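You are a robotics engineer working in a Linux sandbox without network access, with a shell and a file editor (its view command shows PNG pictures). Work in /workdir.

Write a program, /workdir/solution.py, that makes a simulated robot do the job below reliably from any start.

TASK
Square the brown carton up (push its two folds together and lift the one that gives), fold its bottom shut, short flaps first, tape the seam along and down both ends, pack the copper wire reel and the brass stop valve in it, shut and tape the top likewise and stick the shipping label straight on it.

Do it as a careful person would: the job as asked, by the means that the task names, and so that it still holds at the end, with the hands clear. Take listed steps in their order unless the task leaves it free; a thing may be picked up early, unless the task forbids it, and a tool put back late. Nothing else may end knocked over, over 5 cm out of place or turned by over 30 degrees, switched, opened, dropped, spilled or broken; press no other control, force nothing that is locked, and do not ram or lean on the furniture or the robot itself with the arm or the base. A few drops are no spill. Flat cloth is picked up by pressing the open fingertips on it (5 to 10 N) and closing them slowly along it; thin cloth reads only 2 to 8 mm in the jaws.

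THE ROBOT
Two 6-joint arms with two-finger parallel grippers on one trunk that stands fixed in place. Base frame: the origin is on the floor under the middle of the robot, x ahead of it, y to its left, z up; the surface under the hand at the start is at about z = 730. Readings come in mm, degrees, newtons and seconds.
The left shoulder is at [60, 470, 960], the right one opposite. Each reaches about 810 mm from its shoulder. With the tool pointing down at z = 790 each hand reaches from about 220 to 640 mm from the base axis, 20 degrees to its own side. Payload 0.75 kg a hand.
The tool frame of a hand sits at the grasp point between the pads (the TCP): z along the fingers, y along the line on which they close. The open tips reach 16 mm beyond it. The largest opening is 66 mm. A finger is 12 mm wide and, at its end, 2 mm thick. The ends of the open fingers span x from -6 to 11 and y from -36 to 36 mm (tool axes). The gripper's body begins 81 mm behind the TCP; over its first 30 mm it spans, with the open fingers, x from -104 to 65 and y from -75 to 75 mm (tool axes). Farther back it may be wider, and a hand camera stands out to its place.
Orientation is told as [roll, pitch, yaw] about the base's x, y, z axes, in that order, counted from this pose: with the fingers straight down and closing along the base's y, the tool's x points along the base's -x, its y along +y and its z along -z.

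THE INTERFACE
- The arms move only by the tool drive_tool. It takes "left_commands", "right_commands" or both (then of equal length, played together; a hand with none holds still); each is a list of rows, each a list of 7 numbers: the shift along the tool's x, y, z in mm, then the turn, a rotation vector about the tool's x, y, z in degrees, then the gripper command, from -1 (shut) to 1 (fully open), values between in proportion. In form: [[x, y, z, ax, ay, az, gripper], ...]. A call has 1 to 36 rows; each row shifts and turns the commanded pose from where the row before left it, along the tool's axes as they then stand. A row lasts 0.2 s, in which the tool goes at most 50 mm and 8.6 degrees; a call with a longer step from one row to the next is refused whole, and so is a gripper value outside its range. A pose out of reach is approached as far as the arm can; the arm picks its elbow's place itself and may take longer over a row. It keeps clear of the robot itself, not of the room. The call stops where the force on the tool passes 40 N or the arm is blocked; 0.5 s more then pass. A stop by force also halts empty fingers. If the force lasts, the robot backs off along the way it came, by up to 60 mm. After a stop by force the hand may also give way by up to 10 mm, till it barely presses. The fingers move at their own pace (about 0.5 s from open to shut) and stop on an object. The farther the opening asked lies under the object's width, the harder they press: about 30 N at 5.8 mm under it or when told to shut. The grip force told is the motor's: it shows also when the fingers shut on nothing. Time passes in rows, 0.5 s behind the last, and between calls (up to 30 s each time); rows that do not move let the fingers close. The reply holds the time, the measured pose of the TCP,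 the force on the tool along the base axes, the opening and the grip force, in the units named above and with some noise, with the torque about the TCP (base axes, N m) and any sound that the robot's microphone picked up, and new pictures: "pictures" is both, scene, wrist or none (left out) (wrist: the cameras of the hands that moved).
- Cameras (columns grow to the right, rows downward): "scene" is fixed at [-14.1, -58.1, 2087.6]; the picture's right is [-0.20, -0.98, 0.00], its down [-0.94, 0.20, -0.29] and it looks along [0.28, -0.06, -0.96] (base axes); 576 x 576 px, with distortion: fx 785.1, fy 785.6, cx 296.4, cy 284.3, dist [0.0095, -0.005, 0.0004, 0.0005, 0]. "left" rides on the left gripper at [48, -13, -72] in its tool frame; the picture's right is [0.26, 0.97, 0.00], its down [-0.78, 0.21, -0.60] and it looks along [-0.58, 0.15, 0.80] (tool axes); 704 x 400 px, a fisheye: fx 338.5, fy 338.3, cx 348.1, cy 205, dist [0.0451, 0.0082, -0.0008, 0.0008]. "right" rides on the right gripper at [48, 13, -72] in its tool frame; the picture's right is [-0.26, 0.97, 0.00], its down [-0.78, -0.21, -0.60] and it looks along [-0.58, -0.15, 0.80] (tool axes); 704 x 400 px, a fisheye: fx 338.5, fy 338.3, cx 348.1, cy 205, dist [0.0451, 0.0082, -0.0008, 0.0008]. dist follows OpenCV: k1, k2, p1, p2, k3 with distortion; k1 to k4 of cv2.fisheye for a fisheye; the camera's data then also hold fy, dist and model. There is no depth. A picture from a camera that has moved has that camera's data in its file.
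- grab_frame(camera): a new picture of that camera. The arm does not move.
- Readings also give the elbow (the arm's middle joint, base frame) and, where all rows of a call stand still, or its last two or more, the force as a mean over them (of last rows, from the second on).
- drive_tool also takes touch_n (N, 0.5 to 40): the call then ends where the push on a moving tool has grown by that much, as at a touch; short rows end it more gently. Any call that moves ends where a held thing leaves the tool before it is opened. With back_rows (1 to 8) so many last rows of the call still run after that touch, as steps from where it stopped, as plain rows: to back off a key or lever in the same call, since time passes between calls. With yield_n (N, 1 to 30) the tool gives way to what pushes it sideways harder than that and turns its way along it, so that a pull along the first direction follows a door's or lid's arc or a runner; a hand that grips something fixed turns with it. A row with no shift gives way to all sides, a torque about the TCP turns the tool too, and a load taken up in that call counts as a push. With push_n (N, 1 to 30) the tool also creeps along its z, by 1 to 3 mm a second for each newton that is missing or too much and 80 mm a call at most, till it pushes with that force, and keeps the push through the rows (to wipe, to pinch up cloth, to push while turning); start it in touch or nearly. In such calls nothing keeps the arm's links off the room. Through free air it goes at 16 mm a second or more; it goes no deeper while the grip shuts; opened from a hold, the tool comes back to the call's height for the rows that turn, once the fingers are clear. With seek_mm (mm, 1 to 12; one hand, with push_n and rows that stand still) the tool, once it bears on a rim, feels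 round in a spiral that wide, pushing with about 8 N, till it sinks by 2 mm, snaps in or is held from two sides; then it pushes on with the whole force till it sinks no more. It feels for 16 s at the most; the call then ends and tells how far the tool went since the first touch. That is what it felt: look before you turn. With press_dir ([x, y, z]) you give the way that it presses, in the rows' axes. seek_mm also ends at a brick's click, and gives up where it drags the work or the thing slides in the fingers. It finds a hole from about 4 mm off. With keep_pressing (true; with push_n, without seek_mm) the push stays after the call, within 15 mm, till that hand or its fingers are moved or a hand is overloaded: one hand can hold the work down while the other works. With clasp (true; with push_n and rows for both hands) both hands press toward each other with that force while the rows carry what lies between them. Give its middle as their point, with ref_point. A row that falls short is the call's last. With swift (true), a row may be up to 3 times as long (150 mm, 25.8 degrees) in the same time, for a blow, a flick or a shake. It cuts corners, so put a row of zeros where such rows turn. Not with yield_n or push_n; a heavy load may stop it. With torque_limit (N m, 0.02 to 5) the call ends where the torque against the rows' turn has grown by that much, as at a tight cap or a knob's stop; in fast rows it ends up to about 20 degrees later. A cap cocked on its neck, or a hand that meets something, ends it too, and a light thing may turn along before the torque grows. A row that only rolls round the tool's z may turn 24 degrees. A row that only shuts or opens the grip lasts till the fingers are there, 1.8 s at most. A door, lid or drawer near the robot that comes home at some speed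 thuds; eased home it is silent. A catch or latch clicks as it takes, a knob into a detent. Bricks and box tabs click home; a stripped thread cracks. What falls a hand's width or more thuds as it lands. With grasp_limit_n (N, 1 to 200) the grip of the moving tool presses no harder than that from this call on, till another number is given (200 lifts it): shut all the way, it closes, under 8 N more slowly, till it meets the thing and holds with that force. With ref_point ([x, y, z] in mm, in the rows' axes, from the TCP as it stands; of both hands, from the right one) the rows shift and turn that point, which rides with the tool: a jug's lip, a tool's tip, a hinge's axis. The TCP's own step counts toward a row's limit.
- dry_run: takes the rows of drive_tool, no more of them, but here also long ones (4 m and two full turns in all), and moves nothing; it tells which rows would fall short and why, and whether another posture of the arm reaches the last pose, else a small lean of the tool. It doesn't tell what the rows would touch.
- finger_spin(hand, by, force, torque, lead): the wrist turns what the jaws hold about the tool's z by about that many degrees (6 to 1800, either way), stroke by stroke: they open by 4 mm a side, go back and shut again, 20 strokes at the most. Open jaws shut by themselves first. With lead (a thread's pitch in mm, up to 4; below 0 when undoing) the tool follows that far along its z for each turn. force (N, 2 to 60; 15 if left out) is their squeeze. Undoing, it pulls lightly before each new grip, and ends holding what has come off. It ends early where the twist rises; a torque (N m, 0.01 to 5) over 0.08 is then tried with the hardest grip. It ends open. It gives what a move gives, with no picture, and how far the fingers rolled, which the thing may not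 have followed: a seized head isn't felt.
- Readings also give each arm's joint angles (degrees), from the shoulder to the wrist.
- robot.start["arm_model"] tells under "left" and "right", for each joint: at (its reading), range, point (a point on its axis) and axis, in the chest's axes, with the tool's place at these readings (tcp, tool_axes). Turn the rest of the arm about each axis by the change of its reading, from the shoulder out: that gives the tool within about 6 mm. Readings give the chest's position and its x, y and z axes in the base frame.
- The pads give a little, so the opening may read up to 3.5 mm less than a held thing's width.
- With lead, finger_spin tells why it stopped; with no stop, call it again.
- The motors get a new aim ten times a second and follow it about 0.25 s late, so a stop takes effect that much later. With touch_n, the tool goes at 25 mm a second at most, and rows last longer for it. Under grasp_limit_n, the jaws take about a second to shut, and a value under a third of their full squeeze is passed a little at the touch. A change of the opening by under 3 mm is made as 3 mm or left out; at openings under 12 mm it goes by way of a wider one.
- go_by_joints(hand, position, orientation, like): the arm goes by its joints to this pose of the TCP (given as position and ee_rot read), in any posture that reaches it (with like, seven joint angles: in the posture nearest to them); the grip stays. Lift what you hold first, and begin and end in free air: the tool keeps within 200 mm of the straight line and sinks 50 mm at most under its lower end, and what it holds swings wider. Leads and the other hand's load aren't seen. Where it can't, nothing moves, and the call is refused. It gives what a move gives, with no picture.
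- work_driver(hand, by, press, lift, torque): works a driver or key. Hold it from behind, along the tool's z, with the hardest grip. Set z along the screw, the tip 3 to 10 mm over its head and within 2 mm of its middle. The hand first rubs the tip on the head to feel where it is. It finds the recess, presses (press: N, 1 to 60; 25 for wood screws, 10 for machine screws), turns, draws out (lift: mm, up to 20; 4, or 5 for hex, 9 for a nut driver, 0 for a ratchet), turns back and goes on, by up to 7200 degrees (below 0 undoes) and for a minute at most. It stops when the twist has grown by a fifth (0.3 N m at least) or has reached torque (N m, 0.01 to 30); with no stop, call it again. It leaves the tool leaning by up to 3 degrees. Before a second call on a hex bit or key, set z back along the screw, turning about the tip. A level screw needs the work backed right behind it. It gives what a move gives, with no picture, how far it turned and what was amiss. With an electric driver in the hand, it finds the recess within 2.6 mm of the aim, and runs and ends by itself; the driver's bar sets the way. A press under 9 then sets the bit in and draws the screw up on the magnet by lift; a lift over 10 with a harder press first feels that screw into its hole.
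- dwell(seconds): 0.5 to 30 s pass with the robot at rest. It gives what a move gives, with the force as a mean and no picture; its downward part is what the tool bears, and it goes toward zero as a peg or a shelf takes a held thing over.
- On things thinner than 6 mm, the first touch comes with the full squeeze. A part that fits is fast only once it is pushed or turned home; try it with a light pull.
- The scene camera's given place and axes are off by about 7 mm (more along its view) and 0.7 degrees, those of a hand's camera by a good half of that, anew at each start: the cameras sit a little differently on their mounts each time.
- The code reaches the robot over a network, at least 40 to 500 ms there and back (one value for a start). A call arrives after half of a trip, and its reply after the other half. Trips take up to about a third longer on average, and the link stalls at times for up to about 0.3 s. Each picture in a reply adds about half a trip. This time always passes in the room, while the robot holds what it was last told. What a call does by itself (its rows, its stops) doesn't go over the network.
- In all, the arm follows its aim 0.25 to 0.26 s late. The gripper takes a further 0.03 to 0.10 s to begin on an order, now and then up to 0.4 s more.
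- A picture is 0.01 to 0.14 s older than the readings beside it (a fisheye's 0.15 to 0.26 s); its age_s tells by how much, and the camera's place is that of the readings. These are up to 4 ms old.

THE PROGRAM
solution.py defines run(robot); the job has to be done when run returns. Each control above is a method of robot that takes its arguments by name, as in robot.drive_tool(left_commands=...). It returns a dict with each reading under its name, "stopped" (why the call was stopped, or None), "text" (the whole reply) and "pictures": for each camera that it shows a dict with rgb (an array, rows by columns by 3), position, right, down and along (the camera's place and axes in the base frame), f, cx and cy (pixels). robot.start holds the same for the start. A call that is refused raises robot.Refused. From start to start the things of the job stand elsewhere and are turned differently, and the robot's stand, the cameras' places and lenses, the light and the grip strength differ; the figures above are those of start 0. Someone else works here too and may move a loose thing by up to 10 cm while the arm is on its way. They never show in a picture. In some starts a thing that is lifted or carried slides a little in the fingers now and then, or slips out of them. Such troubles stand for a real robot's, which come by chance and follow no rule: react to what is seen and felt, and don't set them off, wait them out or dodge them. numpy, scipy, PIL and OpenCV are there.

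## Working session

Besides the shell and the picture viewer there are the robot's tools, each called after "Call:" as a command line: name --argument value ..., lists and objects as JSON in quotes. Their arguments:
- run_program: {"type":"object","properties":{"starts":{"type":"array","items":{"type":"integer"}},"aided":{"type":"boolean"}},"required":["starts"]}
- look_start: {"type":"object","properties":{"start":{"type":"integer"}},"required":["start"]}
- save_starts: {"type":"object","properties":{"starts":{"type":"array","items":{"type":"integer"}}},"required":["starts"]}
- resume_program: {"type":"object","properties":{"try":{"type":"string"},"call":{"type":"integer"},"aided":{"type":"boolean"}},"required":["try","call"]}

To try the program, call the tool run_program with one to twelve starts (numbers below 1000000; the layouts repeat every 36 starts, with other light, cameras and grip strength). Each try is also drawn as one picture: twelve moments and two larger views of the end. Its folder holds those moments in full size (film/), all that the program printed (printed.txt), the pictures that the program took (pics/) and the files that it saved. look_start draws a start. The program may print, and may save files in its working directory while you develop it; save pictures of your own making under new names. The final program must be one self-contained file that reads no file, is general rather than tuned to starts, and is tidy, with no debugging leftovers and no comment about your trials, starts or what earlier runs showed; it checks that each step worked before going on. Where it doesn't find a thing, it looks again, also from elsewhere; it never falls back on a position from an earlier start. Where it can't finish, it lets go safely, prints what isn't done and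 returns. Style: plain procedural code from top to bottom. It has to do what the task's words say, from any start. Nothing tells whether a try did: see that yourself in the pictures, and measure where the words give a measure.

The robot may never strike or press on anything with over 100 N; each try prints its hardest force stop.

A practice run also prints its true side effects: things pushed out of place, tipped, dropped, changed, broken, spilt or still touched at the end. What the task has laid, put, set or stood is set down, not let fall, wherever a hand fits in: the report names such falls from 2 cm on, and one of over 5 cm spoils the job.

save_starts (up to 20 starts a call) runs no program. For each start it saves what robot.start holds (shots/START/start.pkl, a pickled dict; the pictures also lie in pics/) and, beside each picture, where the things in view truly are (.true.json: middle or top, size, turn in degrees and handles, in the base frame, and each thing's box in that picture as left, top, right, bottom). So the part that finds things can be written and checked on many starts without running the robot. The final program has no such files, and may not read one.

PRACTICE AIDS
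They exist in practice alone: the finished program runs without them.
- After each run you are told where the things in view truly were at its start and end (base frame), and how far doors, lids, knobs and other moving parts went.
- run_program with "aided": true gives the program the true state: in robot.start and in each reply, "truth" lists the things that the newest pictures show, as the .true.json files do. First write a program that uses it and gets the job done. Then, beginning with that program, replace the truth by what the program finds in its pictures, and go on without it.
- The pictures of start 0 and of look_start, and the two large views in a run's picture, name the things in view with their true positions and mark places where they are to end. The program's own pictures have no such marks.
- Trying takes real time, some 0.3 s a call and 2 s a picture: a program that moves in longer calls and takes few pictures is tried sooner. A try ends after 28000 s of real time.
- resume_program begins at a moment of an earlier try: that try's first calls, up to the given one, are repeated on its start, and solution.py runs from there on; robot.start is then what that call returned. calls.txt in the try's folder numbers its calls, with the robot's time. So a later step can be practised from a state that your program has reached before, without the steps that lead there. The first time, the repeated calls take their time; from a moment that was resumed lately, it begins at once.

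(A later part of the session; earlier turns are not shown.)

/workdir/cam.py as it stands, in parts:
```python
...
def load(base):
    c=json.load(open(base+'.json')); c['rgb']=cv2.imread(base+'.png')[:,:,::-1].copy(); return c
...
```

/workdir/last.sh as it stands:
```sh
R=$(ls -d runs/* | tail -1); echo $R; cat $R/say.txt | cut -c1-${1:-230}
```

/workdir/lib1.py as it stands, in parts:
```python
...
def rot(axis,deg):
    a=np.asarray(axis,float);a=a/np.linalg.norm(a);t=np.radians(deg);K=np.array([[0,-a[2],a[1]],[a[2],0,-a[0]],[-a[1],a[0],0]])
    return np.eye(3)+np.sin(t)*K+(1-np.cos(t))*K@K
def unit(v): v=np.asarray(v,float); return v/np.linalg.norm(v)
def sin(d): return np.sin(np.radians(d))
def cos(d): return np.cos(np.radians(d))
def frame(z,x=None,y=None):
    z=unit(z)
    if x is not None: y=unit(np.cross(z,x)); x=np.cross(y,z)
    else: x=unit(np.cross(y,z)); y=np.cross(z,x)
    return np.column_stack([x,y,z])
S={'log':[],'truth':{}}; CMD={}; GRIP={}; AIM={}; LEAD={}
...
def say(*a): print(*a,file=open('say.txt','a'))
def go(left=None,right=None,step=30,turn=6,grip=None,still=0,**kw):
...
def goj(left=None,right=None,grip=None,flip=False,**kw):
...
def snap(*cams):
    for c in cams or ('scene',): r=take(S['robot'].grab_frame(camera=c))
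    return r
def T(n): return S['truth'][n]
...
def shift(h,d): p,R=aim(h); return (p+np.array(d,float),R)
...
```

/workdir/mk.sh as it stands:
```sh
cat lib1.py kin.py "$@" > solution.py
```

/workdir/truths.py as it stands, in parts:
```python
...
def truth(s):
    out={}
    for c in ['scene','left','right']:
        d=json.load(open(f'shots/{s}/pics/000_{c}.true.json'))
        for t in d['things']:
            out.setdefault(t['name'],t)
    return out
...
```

```bash
cd /workdir; sh last.sh
```

```text
runs/024_start1
#1 23.6  |l [394.  90. 946.] e[-2.  0.  4.] F[ 7. -2. -3.] w40 |r [ 394. -200.  946.] e[-1. -1. -5.] F[ 5. -1. -4.] w40  ft=1 lw=94 rton[403. -11. 876.]y-90t38 rw=94
      gap 258.8 diag 257.0 th 94.2
#2 26.9  |l [385.  85. 944.] e[-0.  1.  8.] F[-4.  3.  1.] w40 |r [ 385. -195.  944.] e[-0. -1. -4.] F[-6. -1.  2.] w40  ft=1 lw=100 rton[337. -14. 896.]y-123t64 rw=100
      gap 248.7 diag 245.0 th 99.5
#3 30.1  |l [384.  79. 943.] e[-3. -1.  8.] F[1. 1. 3.] w40 |r [ 384. -189.  943.] e[-2.  2. -4.] F[ 1. -1.  2.] w40  fb=2 ft=1 lw=102 rb=1 rton[301. -20. 880.]y-132t93 rw=102
      gap 234.2 diag 239.1 th 102.0
#4 33.8  |l [384.  46. 873.] e[13. -1. 50.] F[-7. 13. 30.] w36 |r [ 384. -156.  873.] e[ 1. -1. -4.] F[-4. -6.  4.] w40  bt=10 fb=1 ft=-22 lt=-4 lw=114 rb=1 rton[298. -18. 852.]y-155t89 rw=114
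      gap 177.6 diag 210.6 th 113.7
#5 35.8  |l [384.  34. 868.] e[13. -1. 55.] F[-8. 12. 31.] w36 |r [ 384. -144.  868.] e[ 3. -2. -2.] F[-3. -6.  6.] w40  bt=11 fb=1 ft=-23 lt=-9 lw=123 rb=1 rton[294. -20. 852.]y-161t88 rw=123
      gap 157.4 diag 186.2 th 123.3
#6 37.7  |l [384.  21. 868.] e[13. -2. 53.] F[-10.  17.  30.] w36 |r [ 384. -131.  868.] e[ 6. -3. -2.] F[-3. -8.  6.] w40  bt=9 fb=1 ft=-25 lt=-13 lw=135 rton[290. -23. 851.]y-168t87 rw=135
      gap 132.7 diag 155.7 th 135.0
#7 39.1  |l [384.   8. 868.] e[19.  8. 58.] F[ 4. -1.  2.] w39 |r [ 384. -118.  868.] e[ 10. -18.  -2.] F[ 0.  1. -0.] w40 stopped in row 4 (left hand): the force on the tool passed its limit a bt=6 fb=1 ft=-17 lt=-2 lw=135 rton[2
      gap 134.7 diag 155.9 th 134.9
#8 42.9  |l [384.  40. 860.] e[14. -3. 53.] F[ 2. -5. 35.] w36 |r [ 384. -150.  860.] e[ 6. -6.  3.] F[ 4. -2.  4.] w40  bt=1 fb=16 ft=-46 lt=-1 lw=129 rb=-8 rton[296. -21. 847.]y-168t68 rw=129
      gap 168.5 diag 172.1 th 128.7
#9 45.0  |l [384.  65. 860.] e[13. -7. 55.] F[ 7. -7. 29.] w36 |r [ 384. -175.  860.] e[-1.  0. -1.] F[ 4.  1. -5.] w40  bt=1 fb=18 ft=-35 lt=-1 lw=103 rb=-2 rton[293.   0. 852.]y-170t66 rw=103
      gap 209.4 diag 236.0 th 103.3
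#10 46.8  |l [384.  83. 860.] e[-1.  2.  8.] F[ 1. -1.  2.] w39 |r [ 384. -193.  860.] e[-2. -0. -3.] F[ 5.  2. -6.] w40  bt=1 fb=4 ft=-19 lb=-1 lt=-1 lw=82 rb=-1 rton[300. -35. 853.]y-169t89 rw=82
      gap 246.0 diag 283.4 th 81.8
#11 49.3  |l [384. 114. 858.] e[-3.  2. -0.] F[ 3. -2. -4.] w39 |r [ 384. -224.  858.] e[-2.  0. -1.] F[ 3.  1. -4.] w40  bt=1 fb=4 ft=-19 lb=-1 lt=-1 lw=82 rton[300. -35. 853.]y-169t89 rw=82
      gap 307.9 diag 283.4 th 81.8
#12 51.3  |l [384. 130. 858.] e[-5.  2. -4.] F[ 4. -2. -5.] w39 |r [ 384. -240.  858.] e[-4.  1. -1.] F[ 3.  1. -5.] w40  bt=1 fb=4 ft=-19 lb=-1 lt=-1 lw=82 rton[300. -35. 853.]y-169t89 rw=82
      gap 337.8 diag 283.4 th 81.8
```

View /workdir/runs/024_start1/film.png

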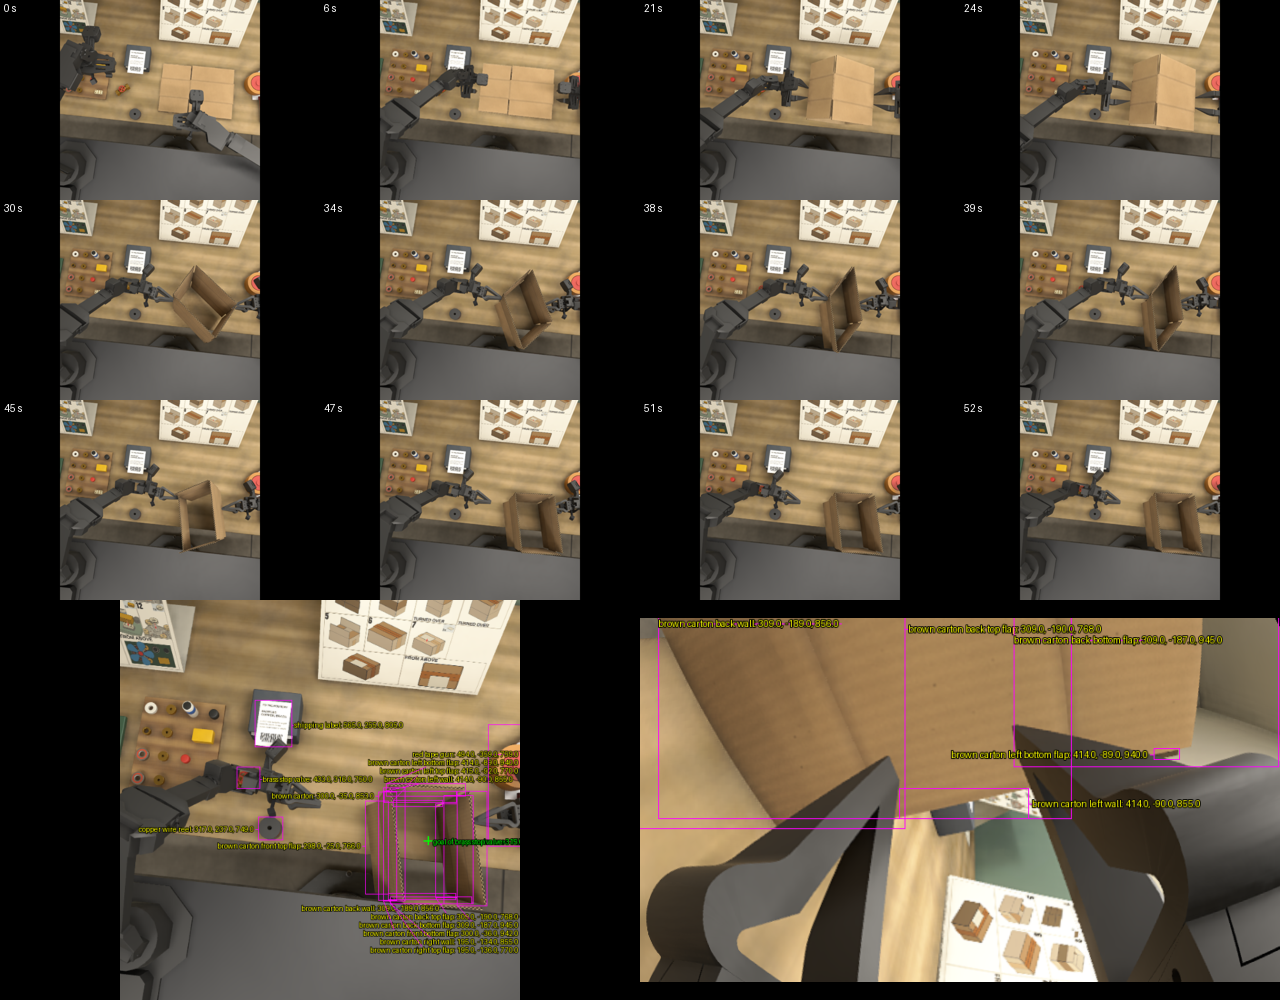

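```bash
cd /workdir
cat > lib2.py <<'E'
def box():
    """centre of the walls, long direction (front wall's), short direction, from truth"""
    snap('scene'); f=np.array(T('brown carton')['centre']); b=np.array(T('back wall')['centre']); a=T('brown carton')['yaw']
    e=np.array([cos(a),sin(a),0]); return (f+b)/2,e,unit((b-f)*[1,1,0])
def stick(p,az,el,roll=0):
    """tip at p, pointing toward azimuth az, el below the level; roll 0 = D405 up"""
    z=np.array([cos(el)*cos(az),cos(el)*sin(az),-sin(el)]); x=-np.array([sin(el)*cos(az),sin(el)*sin(az),cos(el)])
    R=frame(z,x=x)@rot(Z,roll); return (np.array(p,float)-R@[2,0,16],R)
def azim(v): return np.degrees(np.arctan2(v[1],v[0]))
def dirn(a): return np.array([cos(a),sin(a),0])
E
cat > e15.py <<'E'
def main(robot):
    O,e,s=box(); say(O,e*100,s*100); a=azim(-e)
    def clasp(O,a,gap,el=20):
        n=dirn(a+90); return stick(O+n*gap/2,a-90,el),stick(O-n*gap/2,a+90,el)
    O[2]=860
    go(shift('left',[0,20,40]),shift('right',[0,-20,40]))
    goj(*clasp(O+30*Z,a,230),grip={'left':1,'right':1})
    go(*clasp(O,a,200),step=10,pictures='scene')
    go(*clasp(O,a,115),step=6,pictures='scene',lead=False)
    go(*clasp(O+25*Z,a,115),step=8,pictures='scene')
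    N=np.array([380,-40,860.])
    go(*clasp(N+25*Z,0,115),step=10,pictures='scene')
    go(*clasp(N-5*Z,0,115),step=6,pictures='scene')
    go(*clasp(N,0,220),step=8,pictures='scene')
    O,e,s=box(); say(O,e*100,s*100)
    go(shift('left',[0,0,170]),shift('right',[0,0,170]),grip={'left':-1,'right':-1})
    if e[0]<0: e=-e
    H=O*[1,1,0]+903*Z
    def both(th,r,od,el):
        out=[]
        for sg,az in((-1,-60),(1,60)):
            d=cos(th)*Z-sin(th)*sg*e; n=sin(th)*Z+cos(th)*sg*e
            out.append(stick(H+sg*111*e+r*d+(3-od)*n,az,el))
        return out
    goj(*both(0,130,-25,60))
    go(*both(0,58,-25,60),step=12,pictures='scene')
    for th in(15,30,60,90):
        go(*both(th,58,4,60+th*.2),step=8,pictures='scene')
    go(*both(90,58,4,78),still=4,pictures='both')
    for th in(70,50,30,10):
        go(*both(th,58,0,60+th*.2),step=8,pictures='scene')
E
sh mk.sh lib2.py e15.py
```

```text
(no output)
```

Call:
resume_program --try "runs/024_start1" --call 20 --aided true

```text
start 1: the program ran to its end; ended at 91 s after 22 calls; force stops 1, the hardest at 40 N; side effects: none; picture: runs/025_start1/film.png
truly, at the start (base frame, mm): brown carton middle [470.0, 20.0, 732.0], turned -90.0 degrees; copper wire reel middle [317.0, 237.0, 749.0], turned 128.0 degrees; brown carton inside top [425.0, 20.0, 808.0], turned -90.0 degrees; brass stop valve middle [433.0, 316.0, 750.0], turned -51.0 degrees; shipping label middle [565.0, 255.0, 805.0], turned -90.0 degrees; brown carton front bottom flap middle [381.0, 20.0, 732.0], turned to 0.0 degrees (shut 90.0, open 0.0); brown carton left bottom flap middle [385.0, 55.0, 738.0], turned to 0.0 degrees (shut 90.0, open 0.0); brown carton back bottom flap middle [381.0, -130.0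, 741.0], turned to 0.0 degrees (shut 90.0, open 0.0); brown carton left wall middle [470.0, 55.0, 738.0], turned to 2.0 degrees (shut 90.0, open 0.0); brown carton back wall middle [470.0, -130.0, 741.0], turned to 178.0 degrees (shut 90.0, open 0.0); terminal block middle [407.0, 433.0, 748.0], turned -90.0 degrees; terminal cover middle [531.0, 436.0, 751.0], turned -90.0 degrees; brown carton left top flap middle [555.0, 55.0, 738.0], turned to 0.0 degrees (shut 90.0, open 0.0); brown carton front top flap middle [559.0, 20.0, 732.0], turned to 0.0 degrees (shut 90.0, open 0.0); shaft cap middle [469.0, 475.0, 746.0], turned -90.0 degrees; label feeder middle [591.0, 255.0, 767.0], turned -90.0 degrees
truly, at the end (base frame, mm): brown carton middle [336.0, 36.0, 853.0], turned 174.0 degrees; copper wire reel middle [317.0, 237.0, 749.0], turned 128.0 degrees; brown carton inside top [328.0, -39.0, 899.0], turned 174.0 degrees; brass stop valve middle [433.0, 316.0, 750.0], turned -51.0 degrees; shipping label middle [565.0, 255.0, 805.0], turned -90.0 degrees; brown carton left bottom flap middle [416.0, -46.0, 938.0], turned to 15.7 degrees (shut 90.0, open 0.0); brown carton right bottom flap middle [225.0, -29.0, 933.0], turned to 34.0 degrees (shut 90.0, open 0.0); brown carton left wall middle [426.0, -51.0, 855.0], turned to 80.2 degrees (shut 90.0, open 0.0); brown carton right wall middle [204.0, -25.0, 855.0], turned to 80.2 degrees (shut 90.0, open 0.0); brown carton back bottom flap middle [293.0, -119.0, 944.0], turned to -14.4 degrees (shut 90.0, open 0.0); brown carton front bottom flap middle [336.0, 38.0, 942.0], turned to -0.1 degrees (shut 90.0, open 0.0); brown carton back wall middle [294.0, -112.0, 856.0], turned to 99.8 degrees (shut 90.0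, open 0.0); brown carton left top flap middle [427.0, -54.0, 770.0], turned to -1.4 degrees (shut 90.0, open 0.0); brown carton right top flap middle [203.0, -27.0, 770.0], turned to -1.1 degrees (shut 90.0, open 0.0); brown carton back top flap middle [294.0, -114.0, 768.0], turned to 1.0 degrees (shut 90.0, open 0.0); brown carton front top flap middle [337.0, 47.0, 766.0], turned to -20.8 degrees (shut 90.0, open 0.0)
truly, parts that move: brown carton front bottom flap turns from 90 (shut) to 0 (open) degrees: 0 at the start, -3 to 17.6 on the way, -0.1 at the end; brown carton left bottom flap turns from 90 (shut) to 0 (open) degrees: 0 at the start, -1.2 to 31.5 on the way, 15.7 at the end; brown carton back bottom flap turns from 90 (shut) to 0 (open) degrees: 0 at the start, -31.9 to 0 on the way, -14.4 at the end; brown carton left wall turns from 90 (shut) to 0 (open) degrees: 2 at the start, 2 to 135 on the way, 80.2 at the end; brown carton back wall turns from 90 (shut) to 0 (open) degrees: 178 at the start, 45 to 178 on the way, 99.8 at the end; brown carton left top flap turns from 90 (shut) to 0 (open) degrees: 0 at the start, -13.3 to 0 on the way, -1.4 at the end; brown carton front top flap turns from 90 (shut) to 0 (open) degrees: 0 at the start, -45.5 to 1.1 on the way, -20.8 at the end; brown carton right wall turns from 90 (shut) to 0 (open) degrees: 84.5 at the start, 47.4 to 135 on the way, 80.2 at the end
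```

```bash
cd /workdir; sh last.sh
```

```text
runs/025_start1
[ 304. -112.  854.] [-98. -19.   0.] [   6. -100.    0.]
#2 52.8  |l [379. 152. 894.] e[-1.  3.  4.] F[ 5. -2. -6.] w39 |r [ 380. -259.  897.] e[ 1. -3.  2.] F[ 4.  1. -3.] w40  bt=1 fb=4 ft=-19 lb=-1 lt=-1 lw=82 rb=-1 rton[300. -35. 853.]y-169t89 rw=82
#3 56.3  |l [280.  15. 897.] e[-1.  3.  0.] F[ 4. -4. -6.] w66 |r [ 329. -239.  897.] e[-2. -1.  4.] F[ 4.  0. -4.] w66  bt=1 fb=4 ft=-19 lb=-1 lt=-1 lw=82 rb=-1 rton[300. -35. 853.]y-169t89 rw=82
#4 57.8  |l [283.   0. 867.] e[0. 3. 3.] F[-2.  3.  2.] w66 |r [ 326. -224.  867.] e[-2. -1.  3.] F[-3. -1.  3.] w66  bt=1 fb=4 ft=-19 lb=-1 lt=-1 lw=82 rb=-1 rton[300. -35. 853.]y-169t89 rw=82
#5 60.2  |l [291. -41. 867.] e[2. 4. 5.] F[-2.  6.  2.] w66 |r [ 318. -183.  867.] e[-0. -4.  0.] F[-2. -4.  3.] w66  fb=4 ft=-19 lb=-1 lt=-1 lw=48 rb=-1 rton[362. -42. 853.]y-169t89 rw=48
#6 61.7  |l [291. -41. 892.] e[ 1.  2. -0.] F[ 3. -3. -5.] w66 |r [ 318. -183.  892.] e[-1. -3.  1.] F[ 4.  1. -4.] w66  fb=4 ft=-19 lb=-1 lt=-1 lw=47 rb=-1 rton[364. -43. 854.]y-169t89 rw=47
#7 64.8  |l [380.  32. 892.] e[3. 6. 3.] F[-5.  4.  3.] w66 |r [ 380. -112.  892.] e[ 1. -3.  1.] F[-4. -3.  2.] w66  fb=4 ft=-19 lb=-1 lt=-1 lw=49 rb=-1 rton[384.  20. 853.]y-180t89 rw=49
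#8 66.8  |l [380.  32. 862.] e[5. 6. 5.] F[-3.  5.  3.] w66 |r [ 380. -112.  862.] e[ 1. -3.  2.] F[-3. -4.  3.] w66  fb=4 ft=-19 lb=-1 lt=-1 lw=49 rb=-1 rton[385.  21. 853.]y-180t89 rw=49
#9 68.9  |l [380.  84. 867.] e[1. 4. 1.] F[ 5. -3. -6.] w66 |r [ 380. -164.  867.] e[ 0. -4.  2.] F[ 5.  2. -5.] w66  fb=4 ft=-19 lb=-1 lt=-1 lw=63 rb=-1 rton[373.  27. 853.]y173t89 rw=63
[331. -37. 854.] [-99.  12.   0.] [-55. -84.   0.]
#11 71.1  |l [ 380.   84. 1037.] e[-1.  6.  2.] F[ 1. -1. -4.] w0 |r [ 380. -164. 1037.] e[-1. -4. -0.] F[ 1.  1. -3.] w0  fb=4 ft=-19 lb=-1 lt=-1 lw=63 rb=-1 rton[373.  27. 853.]y173t89 rw=63
#12 74.6  |l [ 190.  -15. 1048.] e[-6.  5. -2.] F[-0. -1. -3.] w0 |r [ 466.  -59. 1048.] e[-5. -1.  0.] F[-6. -6. -3.] w0  fb=4 ft=-19 lb=-1 lt=-1 lw=63 rb=-1 rton[373.  27. 853.]y173t89 rw=63
#13 76.6  |l [190. -15. 976.] e[-4.  3.  1.] F[ 0. -0.  3.] w0 |r [466. -59. 976.] e[-4. -2.  1.] F[-0.  1.  3.] w0  fb=4 ft=-19 lb=-1 lt=-1 lw=63 rb=-1 rton[373.  27. 853.]y173t89 rw=63
#14 78.6  |l [234. -21. 974.] e[-17.   1.   0.] F[-7.  8. -0.] w0 |r [423. -53. 974.] e[ 19. -20.   1.] F[14.  4.  2.] w0  bb=-3 bt=1 fb=3 ft=-19 lb=1 lt=-1 lw=66 rb=12 rton[364.  23. 860.]y172t91 rw=66
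#15 79.7  |l [248. -23. 968.] e[-23.  -1.   1.] F[-9.  9.  1.] w0 |r [409. -51. 968.] e[ 31. -27.   8.] F[ 6. -6.  2.] w0  bb=-7 bt=4 fb=3 ft=-19 lb=1 lt=-1 lw=66 rb=22 rton[367.  17. 858.]y171t90 rw=66
#16 81.2  |l [270. -27. 947.] e[-29.  -8.  14.] F[-11.   8.  10.] w0 |r [389. -47. 947.] e[ 52. -37.  25.] F[13. -8. 15.] w0  bb=-16 bt=9 fb=3 ft=-23 lb=1 lt=-1 lw=66 rb=39 rton[368.  13. 855.]y170t89 rw=66
#17 82.8  |l [278. -29. 918.] e[-26. -11.  25.] F[-11.   9.  17.] w0 |r [383. -45. 918.] e[ 58. -38.  48.] F[  8. -14.  28.] w0  bb=-31 bt=14 fb=3 ft=-32 lb=2 lt=-6 lw=70 rb=61 rton[358.  15. 849.]y170t87 rw=70
#18 84.5  |l [278. -29. 918.] e[-27. -10.  22.] F[-13.  10.  17.] w0 |r [383. -45. 918.] e[ 57. -37.  46.] F[  7. -14.  29.] w0  bb=-32 bt=14 fb=2 ft=-33 lb=2 lt=-9 lw=72 rb=64 rt=-2 rton[353.  17. 848.]y171t87 rw=72
#19 86.2  |l [273. -28. 942.] e[-26.  -5.   1.] F[-2. -5.  3.] w0 |r [387. -46. 942.] e[ 48. -34.  24.] F[18.  1. 14.] w0  bb=-21 bt=14 fb=2 ft=-31 lb=2 lt=-2 lw=78 rb=63 rt=-1 rton[340.  23. 850.]y171t88 rw=78
#20 87.6  |l [261. -26. 958.] e[-7.  1. -2.] F[ 1. -9.  0.] w0 |r [397. -48. 958.] e[  7. -10.  -4.] F[ 8.  7. -0.] w0  bb=-14 bt=1 fb=-3 ft=-22 lb=32 lt=-1 lw=80 rb=57 rt=-1 rton[335.  34. 853.]y173t89 rw=80
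#21 89.1  |l [245. -23. 970.] e[-2.  3. -1.] F[ 2. -8.  1.] w0 |r [413. -51. 970.] e[ 2. -5. -4.] F[6. 7. 0.] w0  bb=-14 bt=1 fb=-1 ft=-21 lb=21 lt=-1 lw=80 rb=43 rt=-1 rton[334.  36. 854.]y174t89 rw=80
#22 90.5  |l [225. -19. 976.] e[-2.  3. -2.] F[ 1. -8. -0.] w0 |r [431. -55. 976.] e[ 0. -5. -4.] F[ 6.  7. -0.] w0  bb=-14 bt=1 ft=-21 lb=16 lt=-1 lw=80 rb=34 rt=-1 rton[336.  36. 853.]y174t89 rw=80
```

View /workdir/runs/025_start1/film.png

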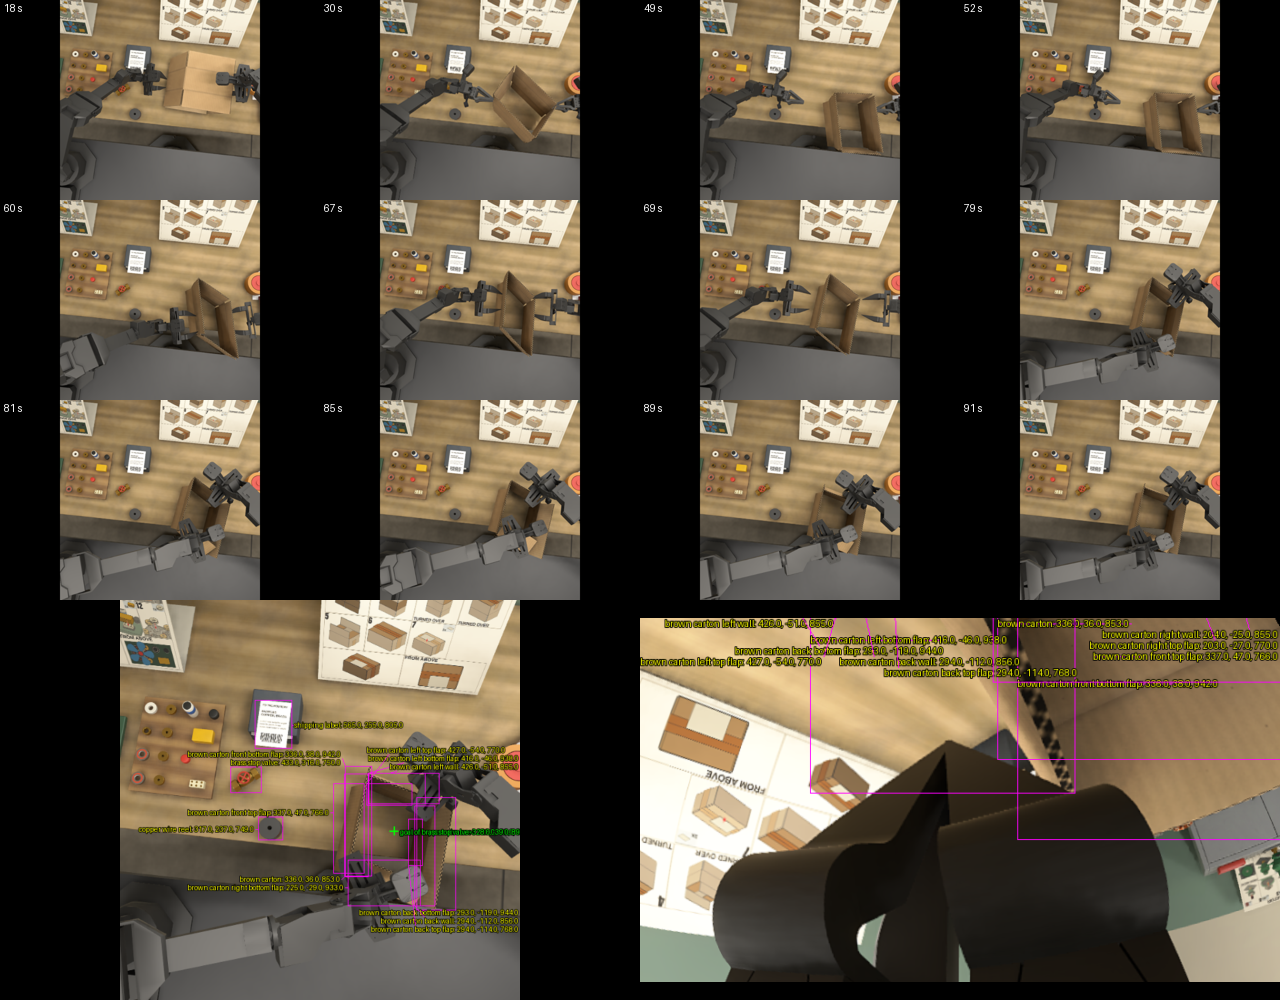

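```bash
cd /workdir
cat > e16.py <<'E'
def main(robot):
    S['watch']=['brown carton']
    P=np.array([450,20,741.])
    goj(stick(P+80*Z,-60,85),stick([450,-280,840],90,60),grip={'left':-1,'right':-1})
    go(stick(P+5*Z,-60,85),step=10)
    go(stick(P-12*Z,-60,85),step=4,still=3,lead=False,pictures='scene')
    go(stick(P-12*Z-40*X,-60,85),step=4,still=3,lead=False,pictures='scene',tag='drag -x')
    go(stick(P-12*Z,-60,85),step=4,still=3,lead=False,pictures='scene',tag='drag +x')
    c=np.array(T('brown carton')['centre']);say(c)
    Q=np.array([c[0]-20,c[1]-260,735.])
    go(right=stick(Q-20*Y+30*Z,90,70),step=10);go(right=stick(Q-20*Y,90,70),step=5,pictures='scene')
    for d in (5,15,25,35,45):
        go(stick(P-12*Z,-60,85),stick(Q+d*Y,90,70),step=3,still=2,lead=False,pictures='scene',tag='push')
    go(right=stick(Q-20*Y,90,70),step=8);go(right=stick(Q-20*Y+80*Z,90,70))
    go(stick(P+40*Z,-60,85),step=10)
    for el,roll in((45,0),(45,90)):
        go(stick(P+40*Z,-60,el,roll),step=10)
        go(stick(P-14*Z,-60,el,roll),step=4,still=3,lead=False,pictures='scene',tag=f'el {el} {roll}')
        go(stick(P-14*Z-40*X,-60,el,roll),step=4,still=3,lead=False,pictures='scene',tag='drag -x')
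        go(stick(P-14*Z,-60,el,roll),step=4,still=3,lead=False,pictures='scene',tag='drag +x')
        go(stick(P+40*Z,-60,el,roll),step=10)
E
sh mk.sh lib2.py e16.py
```

```text
(no output)
```

Call:
run_program --starts '[1]' --aided true

```text
start 1: the program ran to its end; ended at 51 s after 21 calls; force stops 0; side effects: none; picture: runs/026_start1/film.png
truly, at the start (base frame, mm): brown carton middle [470.0, 20.0, 732.0], turned -90.0 degrees; copper wire reel middle [317.0, 237.0, 749.0], turned 128.0 degrees; brown carton inside top [425.0, 20.0, 808.0], turned -90.0 degrees; brass stop valve middle [433.0, 316.0, 750.0], turned -51.0 degrees; shipping label middle [565.0, 255.0, 805.0], turned -90.0 degrees; brown carton front bottom flap middle [381.0, 20.0, 732.0], turned to 0.0 degrees (shut 90.0, open 0.0); brown carton left bottom flap middle [385.0, 55.0, 738.0], turned to 0.0 degrees (shut 90.0, open 0.0); brown carton back bottom flap middle [381.0, -130.0, 741.0], turned to 0.0 degrees (shut 90.0, open 0.0); brown carton left wall middle [470.0, 55.0, 738.0], turned to 2.0 degrees (shut 90.0, open 0.0); brown carton back wall middle [470.0, -130.0, 741.0], turned to 178.0 degrees (shut 90.0, open 0.0); terminal block middle [407.0, 433.0, 748.0], turned -90.0 degrees; terminal cover middle [531.0, 436.0, 751.0], turned -90.0 degrees; brown carton left top flap middle [555.0, 55.0, 738.0], turned to 0.0 degrees (shut 90.0, open 0.0); brown carton front top flap middle [559.0, 20.0, 732.0], turned to 0.0 degrees (shut 90.0, open 0.0); shaft cap middle [469.0, 475.0, 746.0], turned -90.0 degrees; label feeder middle [591.0, 255.0, 767.0], turned -90.0 degrees
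truly, at the end (base frame, mm): brown carton middle [480.0, 14.0, 732.0], turned -88.0 degrees; copper wire reel middle [317.0, 237.0, 749.0], turned 128.0 degrees; brown carton inside top [435.0, 12.0, 808.0], turned -88.0 degrees; brass stop valve middle [433.0, 316.0, 750.0], turned -51.0 degrees; shipping label middle [565.0, 255.0, 805.0], turned -90.0 degrees; brown carton left wall middle [478.0, 49.0, 738.0], turned to 2.0 degrees (shut 90.0, open 0.0); brown carton left bottom flap middle [393.0, 46.0, 738.0], turned to 0.0 degrees (shut 90.0, open 0.0); brown carton front bottom flap middle [391.0, 10.0, 732.0], turned to 0.1 degrees (shut 90.0, open 0.0); brown carton left top flap middle [563.0, 53.0, 738.0], turned to 0.0 degrees (shut 90.0, open 0.0); red tape gun middle [494.0, -358.0, 759.0], turned 5.0 degrees; brown carton front top flap middle [569.0, 18.0, 732.0], turned to 0.0 degrees (shut 90.0, open 0.0); brown carton right wall middle [488.0, -171.0, 734.0], turned to 2.0 degrees (shut 90.0, open 0.0); brown carton right bottom flap middle [403.0, -174.0, 734.0], turned to -0.0 degrees (shut 90.0, open 0.0); brown carton back wall middle [486.0, -136.0, 741.0], turned to 178.0 degrees (shut 90.0, open 0.0); brown carton back bottom flap middle [398.0, -140.0, 741.0], turned to 0.0 degrees (shut 90.0, open 0.0); brown carton right top flap middle [573.0, -167.0, 734.0], turned to -0.0 degrees (shut 90.0, open 0.0)
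truly, parts that move: brown carton front bottom flap turns from 90 (shut) to 0 (open) degrees: 0 at the start, 0 to 0.1 on the way, 0.1 at the end; brown carton left bottom flap turns from 90 (shut) to 0 (open) degrees: 0 at the start, 0 to 0 on the way, 0 at the end; brown carton back bottom flap turns from 90 (shut) to 0 (open) degrees: 0 at the start, 0 to 0 on the way, 0 at the end; brown carton left wall turns from 90 (shut) to 0 (open) degrees: 2 at the start, 2 to 2 on the way, 2 at the end; brown carton back wall turns from 90 (shut) to 0 (open) degrees: 178 at the start, 178 to 178 on the way, 178 at the end; brown carton left top flap turns from 90 (shut) to 0 (open) degrees: 0 at the start, 0 to 0 on the way, 0 at the end; brown carton front top flap turns from 90 (shut) to 0 (open) degrees: 0 at the start, 0 to 0 on the way, 0 at the end; brown carton back top flap turns from 90 (shut) to 0 (open) degrees: 0 at the start, 0 to 0 on the way, 0 at the end
```

```bash
cd /workdir; sh last.sh
```

```text
runs/026_start1
#1 3.9  |l [450.  19. 837.] e[-3. -2. -4.] F[-8.  9.  2.] w0 |r [ 450. -286.  855.] e[-1.  0. -2.] F[ 7.  1. -4.] w0  lw=2 rton[470.  20. 732.]y-90t0
#2 6.1  |l [450.  19. 762.] e[-3. -1. -2.] F[-3.  4.  6.] w0  lw=2 rton[470.  20. 732.]y-90t0
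#3 8.4  |l [450.  19. 745.] e[-0. -4. 15.] F[-10.  10.  22.] w0  lw=2 rton[473.  17. 732.]y-90t0
#4 11.9 drag -x |l [410.  19. 745.] e[24.  4. 15.] F[11. -6. 14.] w0  lw=2 rton[459.  24. 732.]y-89t0
#5 15.3 drag +x |l [450.  19. 745.] e[-5. -9. 15.] F[-11.  10.  20.] w0  lw=2 rton[469.  11. 732.]y-90t0
[469.  11. 732.]
#6 17.6  |r [ 449. -273.  781.] e[-3.  5. -2.] F[-5. -2.  2.] w0  lw=2 rton[469.  11. 732.]y-90t0
#7 19.7  |r [ 449. -273.  751.] e[-3.  6. -1.] F[-6. -3.  6.] w0  lw=2 rton[469.  11. 732.]y-90t0
#8 22.6 push |l [450.  19. 745.] e[-4. -9. 15.] F[-7.  7. 19.] w0 |r [ 449. -248.  751.] e[  4. -10.  -1.] F[-6. -9.  5.] w0  lw=2 rton[470.  11. 732.]y-90t0
#9 24.6 push |l [450.  19. 745.] e[-2. -8. 15.] F[-8.  7. 20.] w0 |r [ 449. -238.  751.] e[  9. -19.  -1.] F[ -5. -12.   5.] w0  lw=2 rton[472.  12. 732.]y-89t0
#10 26.5 push |l [450.  19. 745.] e[-0. -6. 15.] F[-8.  8. 21.] w0 |r [ 449. -228.  751.] e[ 14. -26.  -1.] F[ -7. -16.   7.] w0  lw=2 rton[474.  15. 732.]y-89t0
#11 28.5 push |l [450.  19. 745.] e[ 2. -4. 15.] F[-7.  7. 22.] w0 |r [ 449. -218.  751.] e[ 17. -34.  -1.] F[ -6. -18.   9.] w0  lw=2 rton[476.  17. 732.]y-88t0
#12 30.4 push |l [450.  19. 745.] e[ 5. -1. 15.] F[-7.  8. 22.] w0 |r [ 449. -208.  751.] e[ 22. -41.  -1.] F[ -6. -21.   7.] w0  lw=2 rton[479.  20. 732.]y-88t0
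#13 33.0  |r [ 449. -273.  751.] e[-3.  8. -1.] F[ 5.  5. -2.] w0  lw=2 rton[479.  20. 732.]y-89t0
#14 34.2  |r [ 449. -273.  831.] e[-2.  0. -4.] F[ 0.  1. -4.] w0  lw=2 rton[479.  20. 732.]y-89t0
#15 36.1  |l [450.  19. 797.] e[ -3.   3. -11.] F[ 4. -4. -4.] w0  lw=2 rton[475.  23. 732.]y-88t0
#16 38.3  |l [445.  29. 794.] e[ 1.  4. -9.] F[ 4. -3. -6.] w0  lw=2 rton[475.  23. 732.]y-88t0
#17 42.4 el 45 0 |l [445.  29. 740.] e[ 9. -1. 21.] F[-5.  6. 15.] w0  lw=2 rton[481.  17. 732.]y-88t0
#18 45.9 drag -x |l [405.  29. 740.] e[25.  5. 20.] F[ 7. -4.  8.] w0  lw=2 rton[467.  23. 732.]y-86t0
#19 49.2 drag +x |l [445.  29. 740.] e[-1. -9. 21.] F[-9.  5. 14.] w0  lw=2 rton[480.   8. 732.]y-87t0
#20 51.2  |l [445.  29. 794.] e[ 1.  5. -8.] F[ 5. -4. -6.] w0  lw=2 rton[480.  14. 732.]y-88t0
ERROR unreachable left [443.  29. 793.] [  44.   -8. -141.] [ 46.  40.  96.  92.  10. 179.] from [  46.   40.   96.   92.   10. -174.]
```

```bash
cd /workdir; ls runs/025_start1/pics | grep png | tr '\n' ' '; cat mont.py; python3 - <<'E'
import cv2,glob,numpy as np
fs=sorted(glob.glob('/workdir/runs/025_start1/pics/*scene.png'))[1:5]
print(fs)
ims=[cv2.resize(cv2.imread(f)[170:450,230:570],None,fx=2,fy=2,interpolation=cv2.INTER_CUBIC) for f in fs]
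cv2.imwrite('/workdir/v/m.png',np.vstack([np.hstack(ims[:2]),np.hstack(ims[2:])]))
E
```

```text
030_left.png 030_right.png 030_scene.png 031_scene.png 034_scene.png 035_scene.png 036_scene.png 037_scene.png 038_scene.png 039_scene.png 040_scene.png 044_scene.png 045_scene.png 046_scene.png 047_scene.png 048_scene.png 049_left.png 049_right.png 049_scene.png 050_scene.png 051_scene.png 052_scene.png 053_scene.png import sys
from PIL import Image, ImageDraw
def mont(files,out,cols=2,scale=1,rot=False,crop=None):
    ims=[Image.open(f).convert('RGB') for f in files]
    if crop: ims=[i.crop(crop) for i in ims]
    ims=[i.rotate(180) if (rot and i.size[0]==704) else i for i in ims]
    ims=[i.resize((int(i.size[0]*scale),int(i.size[1]*scale)),Image.LANCZOS) for i in ims]
    w=max(i.size[0] for i in ims);h=max(i.size[1] for i in ims)
    W=Image.new('RGB',(w*cols,h*((len(ims)+cols-1)//cols)))
    for k,i in enumerate(ims):
        ImageDraw.Draw(i).text((3,3),files[k].split('/')[-1],fill=(0,255,255))
        W.paste(i,((k%cols)*w,(k//cols)*h))
    W.save(out)
if __name__=='__main__':
    import argparse
    a=argparse.ArgumentParser();a.add_argument('f',nargs='+');a.add_argument('-o',default='v/m.png');a.add_argument('-c',type=int,default=2);a.add_argument('-s',type=float,default=1);a.add_argument('-r',action='store_true');a.add_argument('-k',default=None)
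    a=a.parse_args();mont(a.f,a.o,a.c,a.s,a.r,tuple(map(int,a.k.split(','))) if a.k else None)
['/workdir/runs/025_start1/pics/031_scene.png', '/workdir/runs/025_start1/pics/034_scene.png', '/workdir/runs/025_start1/pics/035_scene.png', '/workdir/runs/025_start1/pics/036_scene.png']
```

View /workdir/v/m.png

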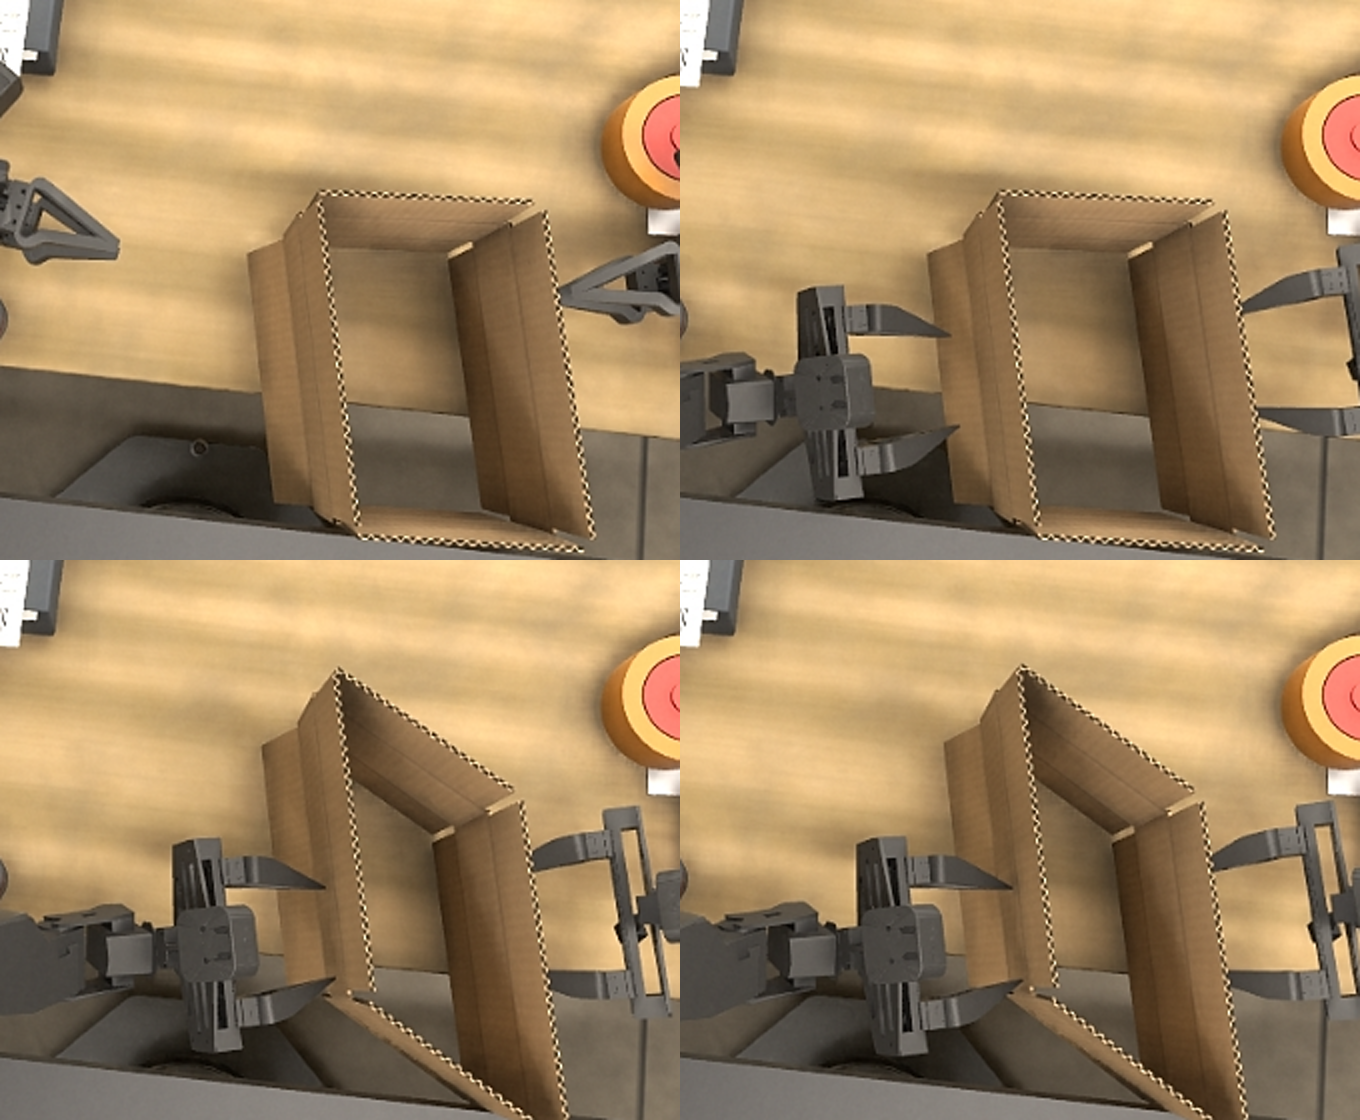

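```bash
cd /workdir; cat > e16.py <<'E'
def main(robot):
    S['watch']=['brown carton']
    P=np.array([440,70,741.])
    goj(stick(P+80*Z,-90,85),stick([450,-280,940],90,60),grip={'left':-1,'right':-1})
    for el,g,dz in((105,-1,12),(105,1,12),(70,1,14),(70,1,4),(90,1,10)):
        go(stick(P+30*Z,-90,el),step=10,grip={'left':g})
        go(stick(P-dz*Z,-90,el),step=4,still=3,lead=False,pictures='scene',tag=f'el {el} {g}')
        go(stick(P-dz*Z-35*X,-90,el),step=4,still=3,lead=False,pictures='scene',tag='drag -x')
        go(stick(P-dz*Z+10*X,-90,el),step=4,still=3,lead=False,pictures='scene',tag='drag +x')
        go(stick(P+30*Z,-90,el),step=10)
E
sh mk.sh lib2.py e16.py
```

```text
(no output)
```

Call:
run_program --starts '[1]' --aided true

```text
start 1: the program ran to its end; ended at 6 s after 3 calls; force stops 0; side effects: none; picture: runs/027_start1/film.png
truly, at the start (base frame, mm): brown carton middle [470.0, 20.0, 732.0], turned -90.0 degrees; copper wire reel middle [317.0, 237.0, 749.0], turned 128.0 degrees; brown carton inside top [425.0, 20.0, 808.0], turned -90.0 degrees; brass stop valve middle [433.0, 316.0, 750.0], turned -51.0 degrees; shipping label middle [565.0, 255.0, 805.0], turned -90.0 degrees; brown carton front bottom flap middle [381.0, 20.0, 732.0], turned to 0.0 degrees (shut 90.0, open 0.0); brown carton left bottom flap middle [385.0, 55.0, 738.0], turned to 0.0 degrees (shut 90.0, open 0.0); brown carton back bottom flap middle [381.0, -130.0, 741.0], turned to 0.0 degrees (shut 90.0, open 0.0); brown carton left wall middle [470.0, 55.0, 738.0], turned to 2.0 degrees (shut 90.0, open 0.0); brown carton back wall middle [470.0, -130.0, 741.0], turned to 178.0 degrees (shut 90.0, open 0.0); terminal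 block middle [407.0, 433.0, 748.0], turned -90.0 degrees; terminal cover middle [531.0, 436.0, 751.0], turned -90.0 degrees; brown carton left top flap middle [555.0, 55.0, 738.0], turned to 0.0 degrees (shut 90.0, open 0.0); brown carton front top flap middle [559.0, 20.0, 732.0], turned to 0.0 degrees (shut 90.0, open 0.0); shaft cap middle [469.0, 475.0, 746.0], turned -90.0 degrees; label feeder middle [591.0, 255.0, 767.0], turned -90.0 degrees
truly, at the end (base frame, mm): brown carton middle [470.0, 20.0, 732.0], turned -90.0 degrees; copper wire reel middle [317.0, 237.0, 749.0], turned 128.0 degrees; brown carton inside top [425.0, 20.0, 808.0], turned -90.0 degrees; brass stop valve middle [433.0, 316.0, 750.0], turned -51.0 degrees; shipping label middle [565.0, 255.0, 805.0], turned -90.0 degrees; brown carton left wall middle [470.0, 55.0, 738.0], turned to 2.0 degrees (shut 90.0, open 0.0); brown carton left bottom flap middle [385.0, 55.0, 738.0], turned to 0.0 degrees (shut 90.0, open 0.0); brown carton front bottom flap middle [381.0, 20.0, 732.0], turned to 0.0 degrees (shut 90.0, open 0.0); brown carton left top flap middle [555.0, 55.0, 738.0], turned to 0.0 degrees (shut 90.0, open 0.0); brown carton front top flap middle [559.0, 20.0, 732.0], turned to 0.0 degrees (shut 90.0, open 0.0); brown carton back wall middle [470.0, -130.0, 741.0], turned to 178.0 degrees (shut 90.0, open 0.0); brown carton back bottom flap middle [381.0, -130.0, 741.0], turned to 0.0 degrees (shut 90.0, open 0.0); red tape gun middle [494.0, -358.0, 759.0], turned 5.0 degrees; brown carton back top flap middle [559.0, -130.0, 741.0], turned to 0.0 degrees (shut 90.0, open 0.0); brown carton right wall middle [470.0, -165.0, 734.0], turned to 2.0 degrees (shut 90.0, open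 0.0); brown carton right bottom flap middle [385.0, -165.0, 734.0], turned to -0.0 degrees (shut 90.0, open 0.0)
truly, parts that move: brown carton front bottom flap turns from 90 (shut) to 0 (open) degrees: 0 at the start, 0 to 0 on the way, 0 at the end; brown carton left bottom flap turns from 90 (shut) to 0 (open) degrees: 0 at the start, 0 to 0 on the way, 0 at the end; brown carton back bottom flap turns from 90 (shut) to 0 (open) degrees: 0 at the start, 0 to 0 on the way, 0 at the end; brown carton left wall turns from 90 (shut) to 0 (open) degrees: 2 at the start, 2 to 2 on the way, 2 at the end; brown carton back wall turns from 90 (shut) to 0 (open) degrees: 178 at the start, 178 to 178 on the way, 178 at the end; brown carton left top flap turns from 90 (shut) to 0 (open) degrees: 0 at the start, 0 to 0 on the way, 0 at the end; brown carton front top flap turns from 90 (shut) to 0 (open) degrees: 0 at the start, 0 to 0 on the way, 0 at the end; brown carton back top flap turns from 90 (shut) to 0 (open) degrees: 0 at the start, 0 to 0 on the way, 0 at the end
```

```bash
cd /workdir; sh last.sh
```

```text
runs/027_start1
#1 3.4  |l [440.  69. 837.] e[-2. -3. -4.] F[-6.  7.  2.] w0 |r [ 450. -286.  955.] e[ 0. -2. -2.] F[ 7.  1. -2.] w0  lw=2 rton[470.  20. 732.]y-90t0
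#2 5.3  |l [440.  64. 786.] e[ 0.  0. -3.] F[-8. 11.  2.] w0  lw=2 rton[470.  20. 732.]y-90t0
ERROR unreachable left [440.  64. 744.] [  0.  15. -90.] [ 50.  70.  33. -10.  89. -38.] from [ 50.  70.  33. -10.  89. -39.]
```

```bash
cd /workdir; cat > fake.py <<'E'
"""python3 fake.py START | RUN CALLINDEX : plays solution.py on an ideal robot, to catch errors"""
import sys,os,pickle,json,numpy as np
ns={};exec(open('/workdir/solution.py').read(),ns)
from scipy.spatial.transform import Rotation as Rot
if len(sys.argv)==2:
    st=pickle.load(open(f'/workdir/shots/{sys.argv[1]}/start.pkl','rb'));from truths import truth
    t=truth(int(sys.argv[1]));st['truth']=list(t.values()) if isinstance(t,dict) else t
else:
    L=pickle.load(open(f'/workdir/runs/{sys.argv[1]}/log.pkl','rb'));k=int(sys.argv[2]);st=dict(L[k]);tr={}
    for r in L[:k+1 if k>=0 else None]:
        for t in r.get('truth') or []: tr[t['name']]=t
    j=k
    while 'left_position' not in L[j]: j-=1
    st=dict(L[j]);st['truth']=list(tr.values());st['pictures']={}
class Fake:
    start=st
    def __init__(s):
        s.r=dict(st);s.p={h:(st['cmd'][h] if st.get('cmd') else (np.array(st[h+'_position']),ns['rpy'](*st[h+'_ee_rot']))) for h in('left','right')}
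    def drive_tool(s,**a):
        for h in s.p:
            for row in a.get(h+'_commands',[]):
                p,R=s.p[h];s.p[h]=(p+R@row[:3],R@Rot.from_rotvec(row[3:6],degrees=True).as_matrix())
                q=ns['ik'](h,*s.p[h],ns['joints'](s.r,h))
                if q is not None: s.r[h+'_joint angles']=[q[0],q[1],0,*q[2:]]
                s.r[h+'_position']=list(s.p[h][0]);s.r[h+'_ee_rot']=list(ns['eul'](s.p[h][1]));s.r[h+'_gripper_width']=33+33*row[6]
        s.r['time_s']=round(s.r['time_s']+.5+.2*len(a.get('left_commands') or a.get('right_commands')),1);s.r['stopped']=None
        return dict(s.r)
    def grab_frame(s,**a): return dict(s.r)
    def dwell(s,**a): return dict(s.r)
os.makedirs('/tmp/fake',exist_ok=True);os.chdir('/tmp/fake');open('say.txt','w')
ns['run'](Fake());L=open('say.txt').read().splitlines();print('FAKE',len(L),'lines; last:',*[l[:200] for l in L[-2:]],sep='\n')
E
sed -i 's/P=np.array(\[440,70,741.\])/P=np.array([420,90,741.])/; s/(105,/(103,/g; s/,-90,/,-50,/g' e16.py; sh mk.sh lib2.py e16.py; python3 fake.py 1
```

```text
FAKE
26
lines; last:
#25 63.3 drag +x |l [431.  88. 747.] e[-2. -1. -4.] F[ 0. -1. -1.] w66  lw=2 rton[470.  20. 732.]y-90t0
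#26 64.8  |l [421.  88. 787.] e[-2. -0.  4.] F[ 0. -1. -1.] w66  lw=2 rton[470.  20. 732.]y-90t0
```

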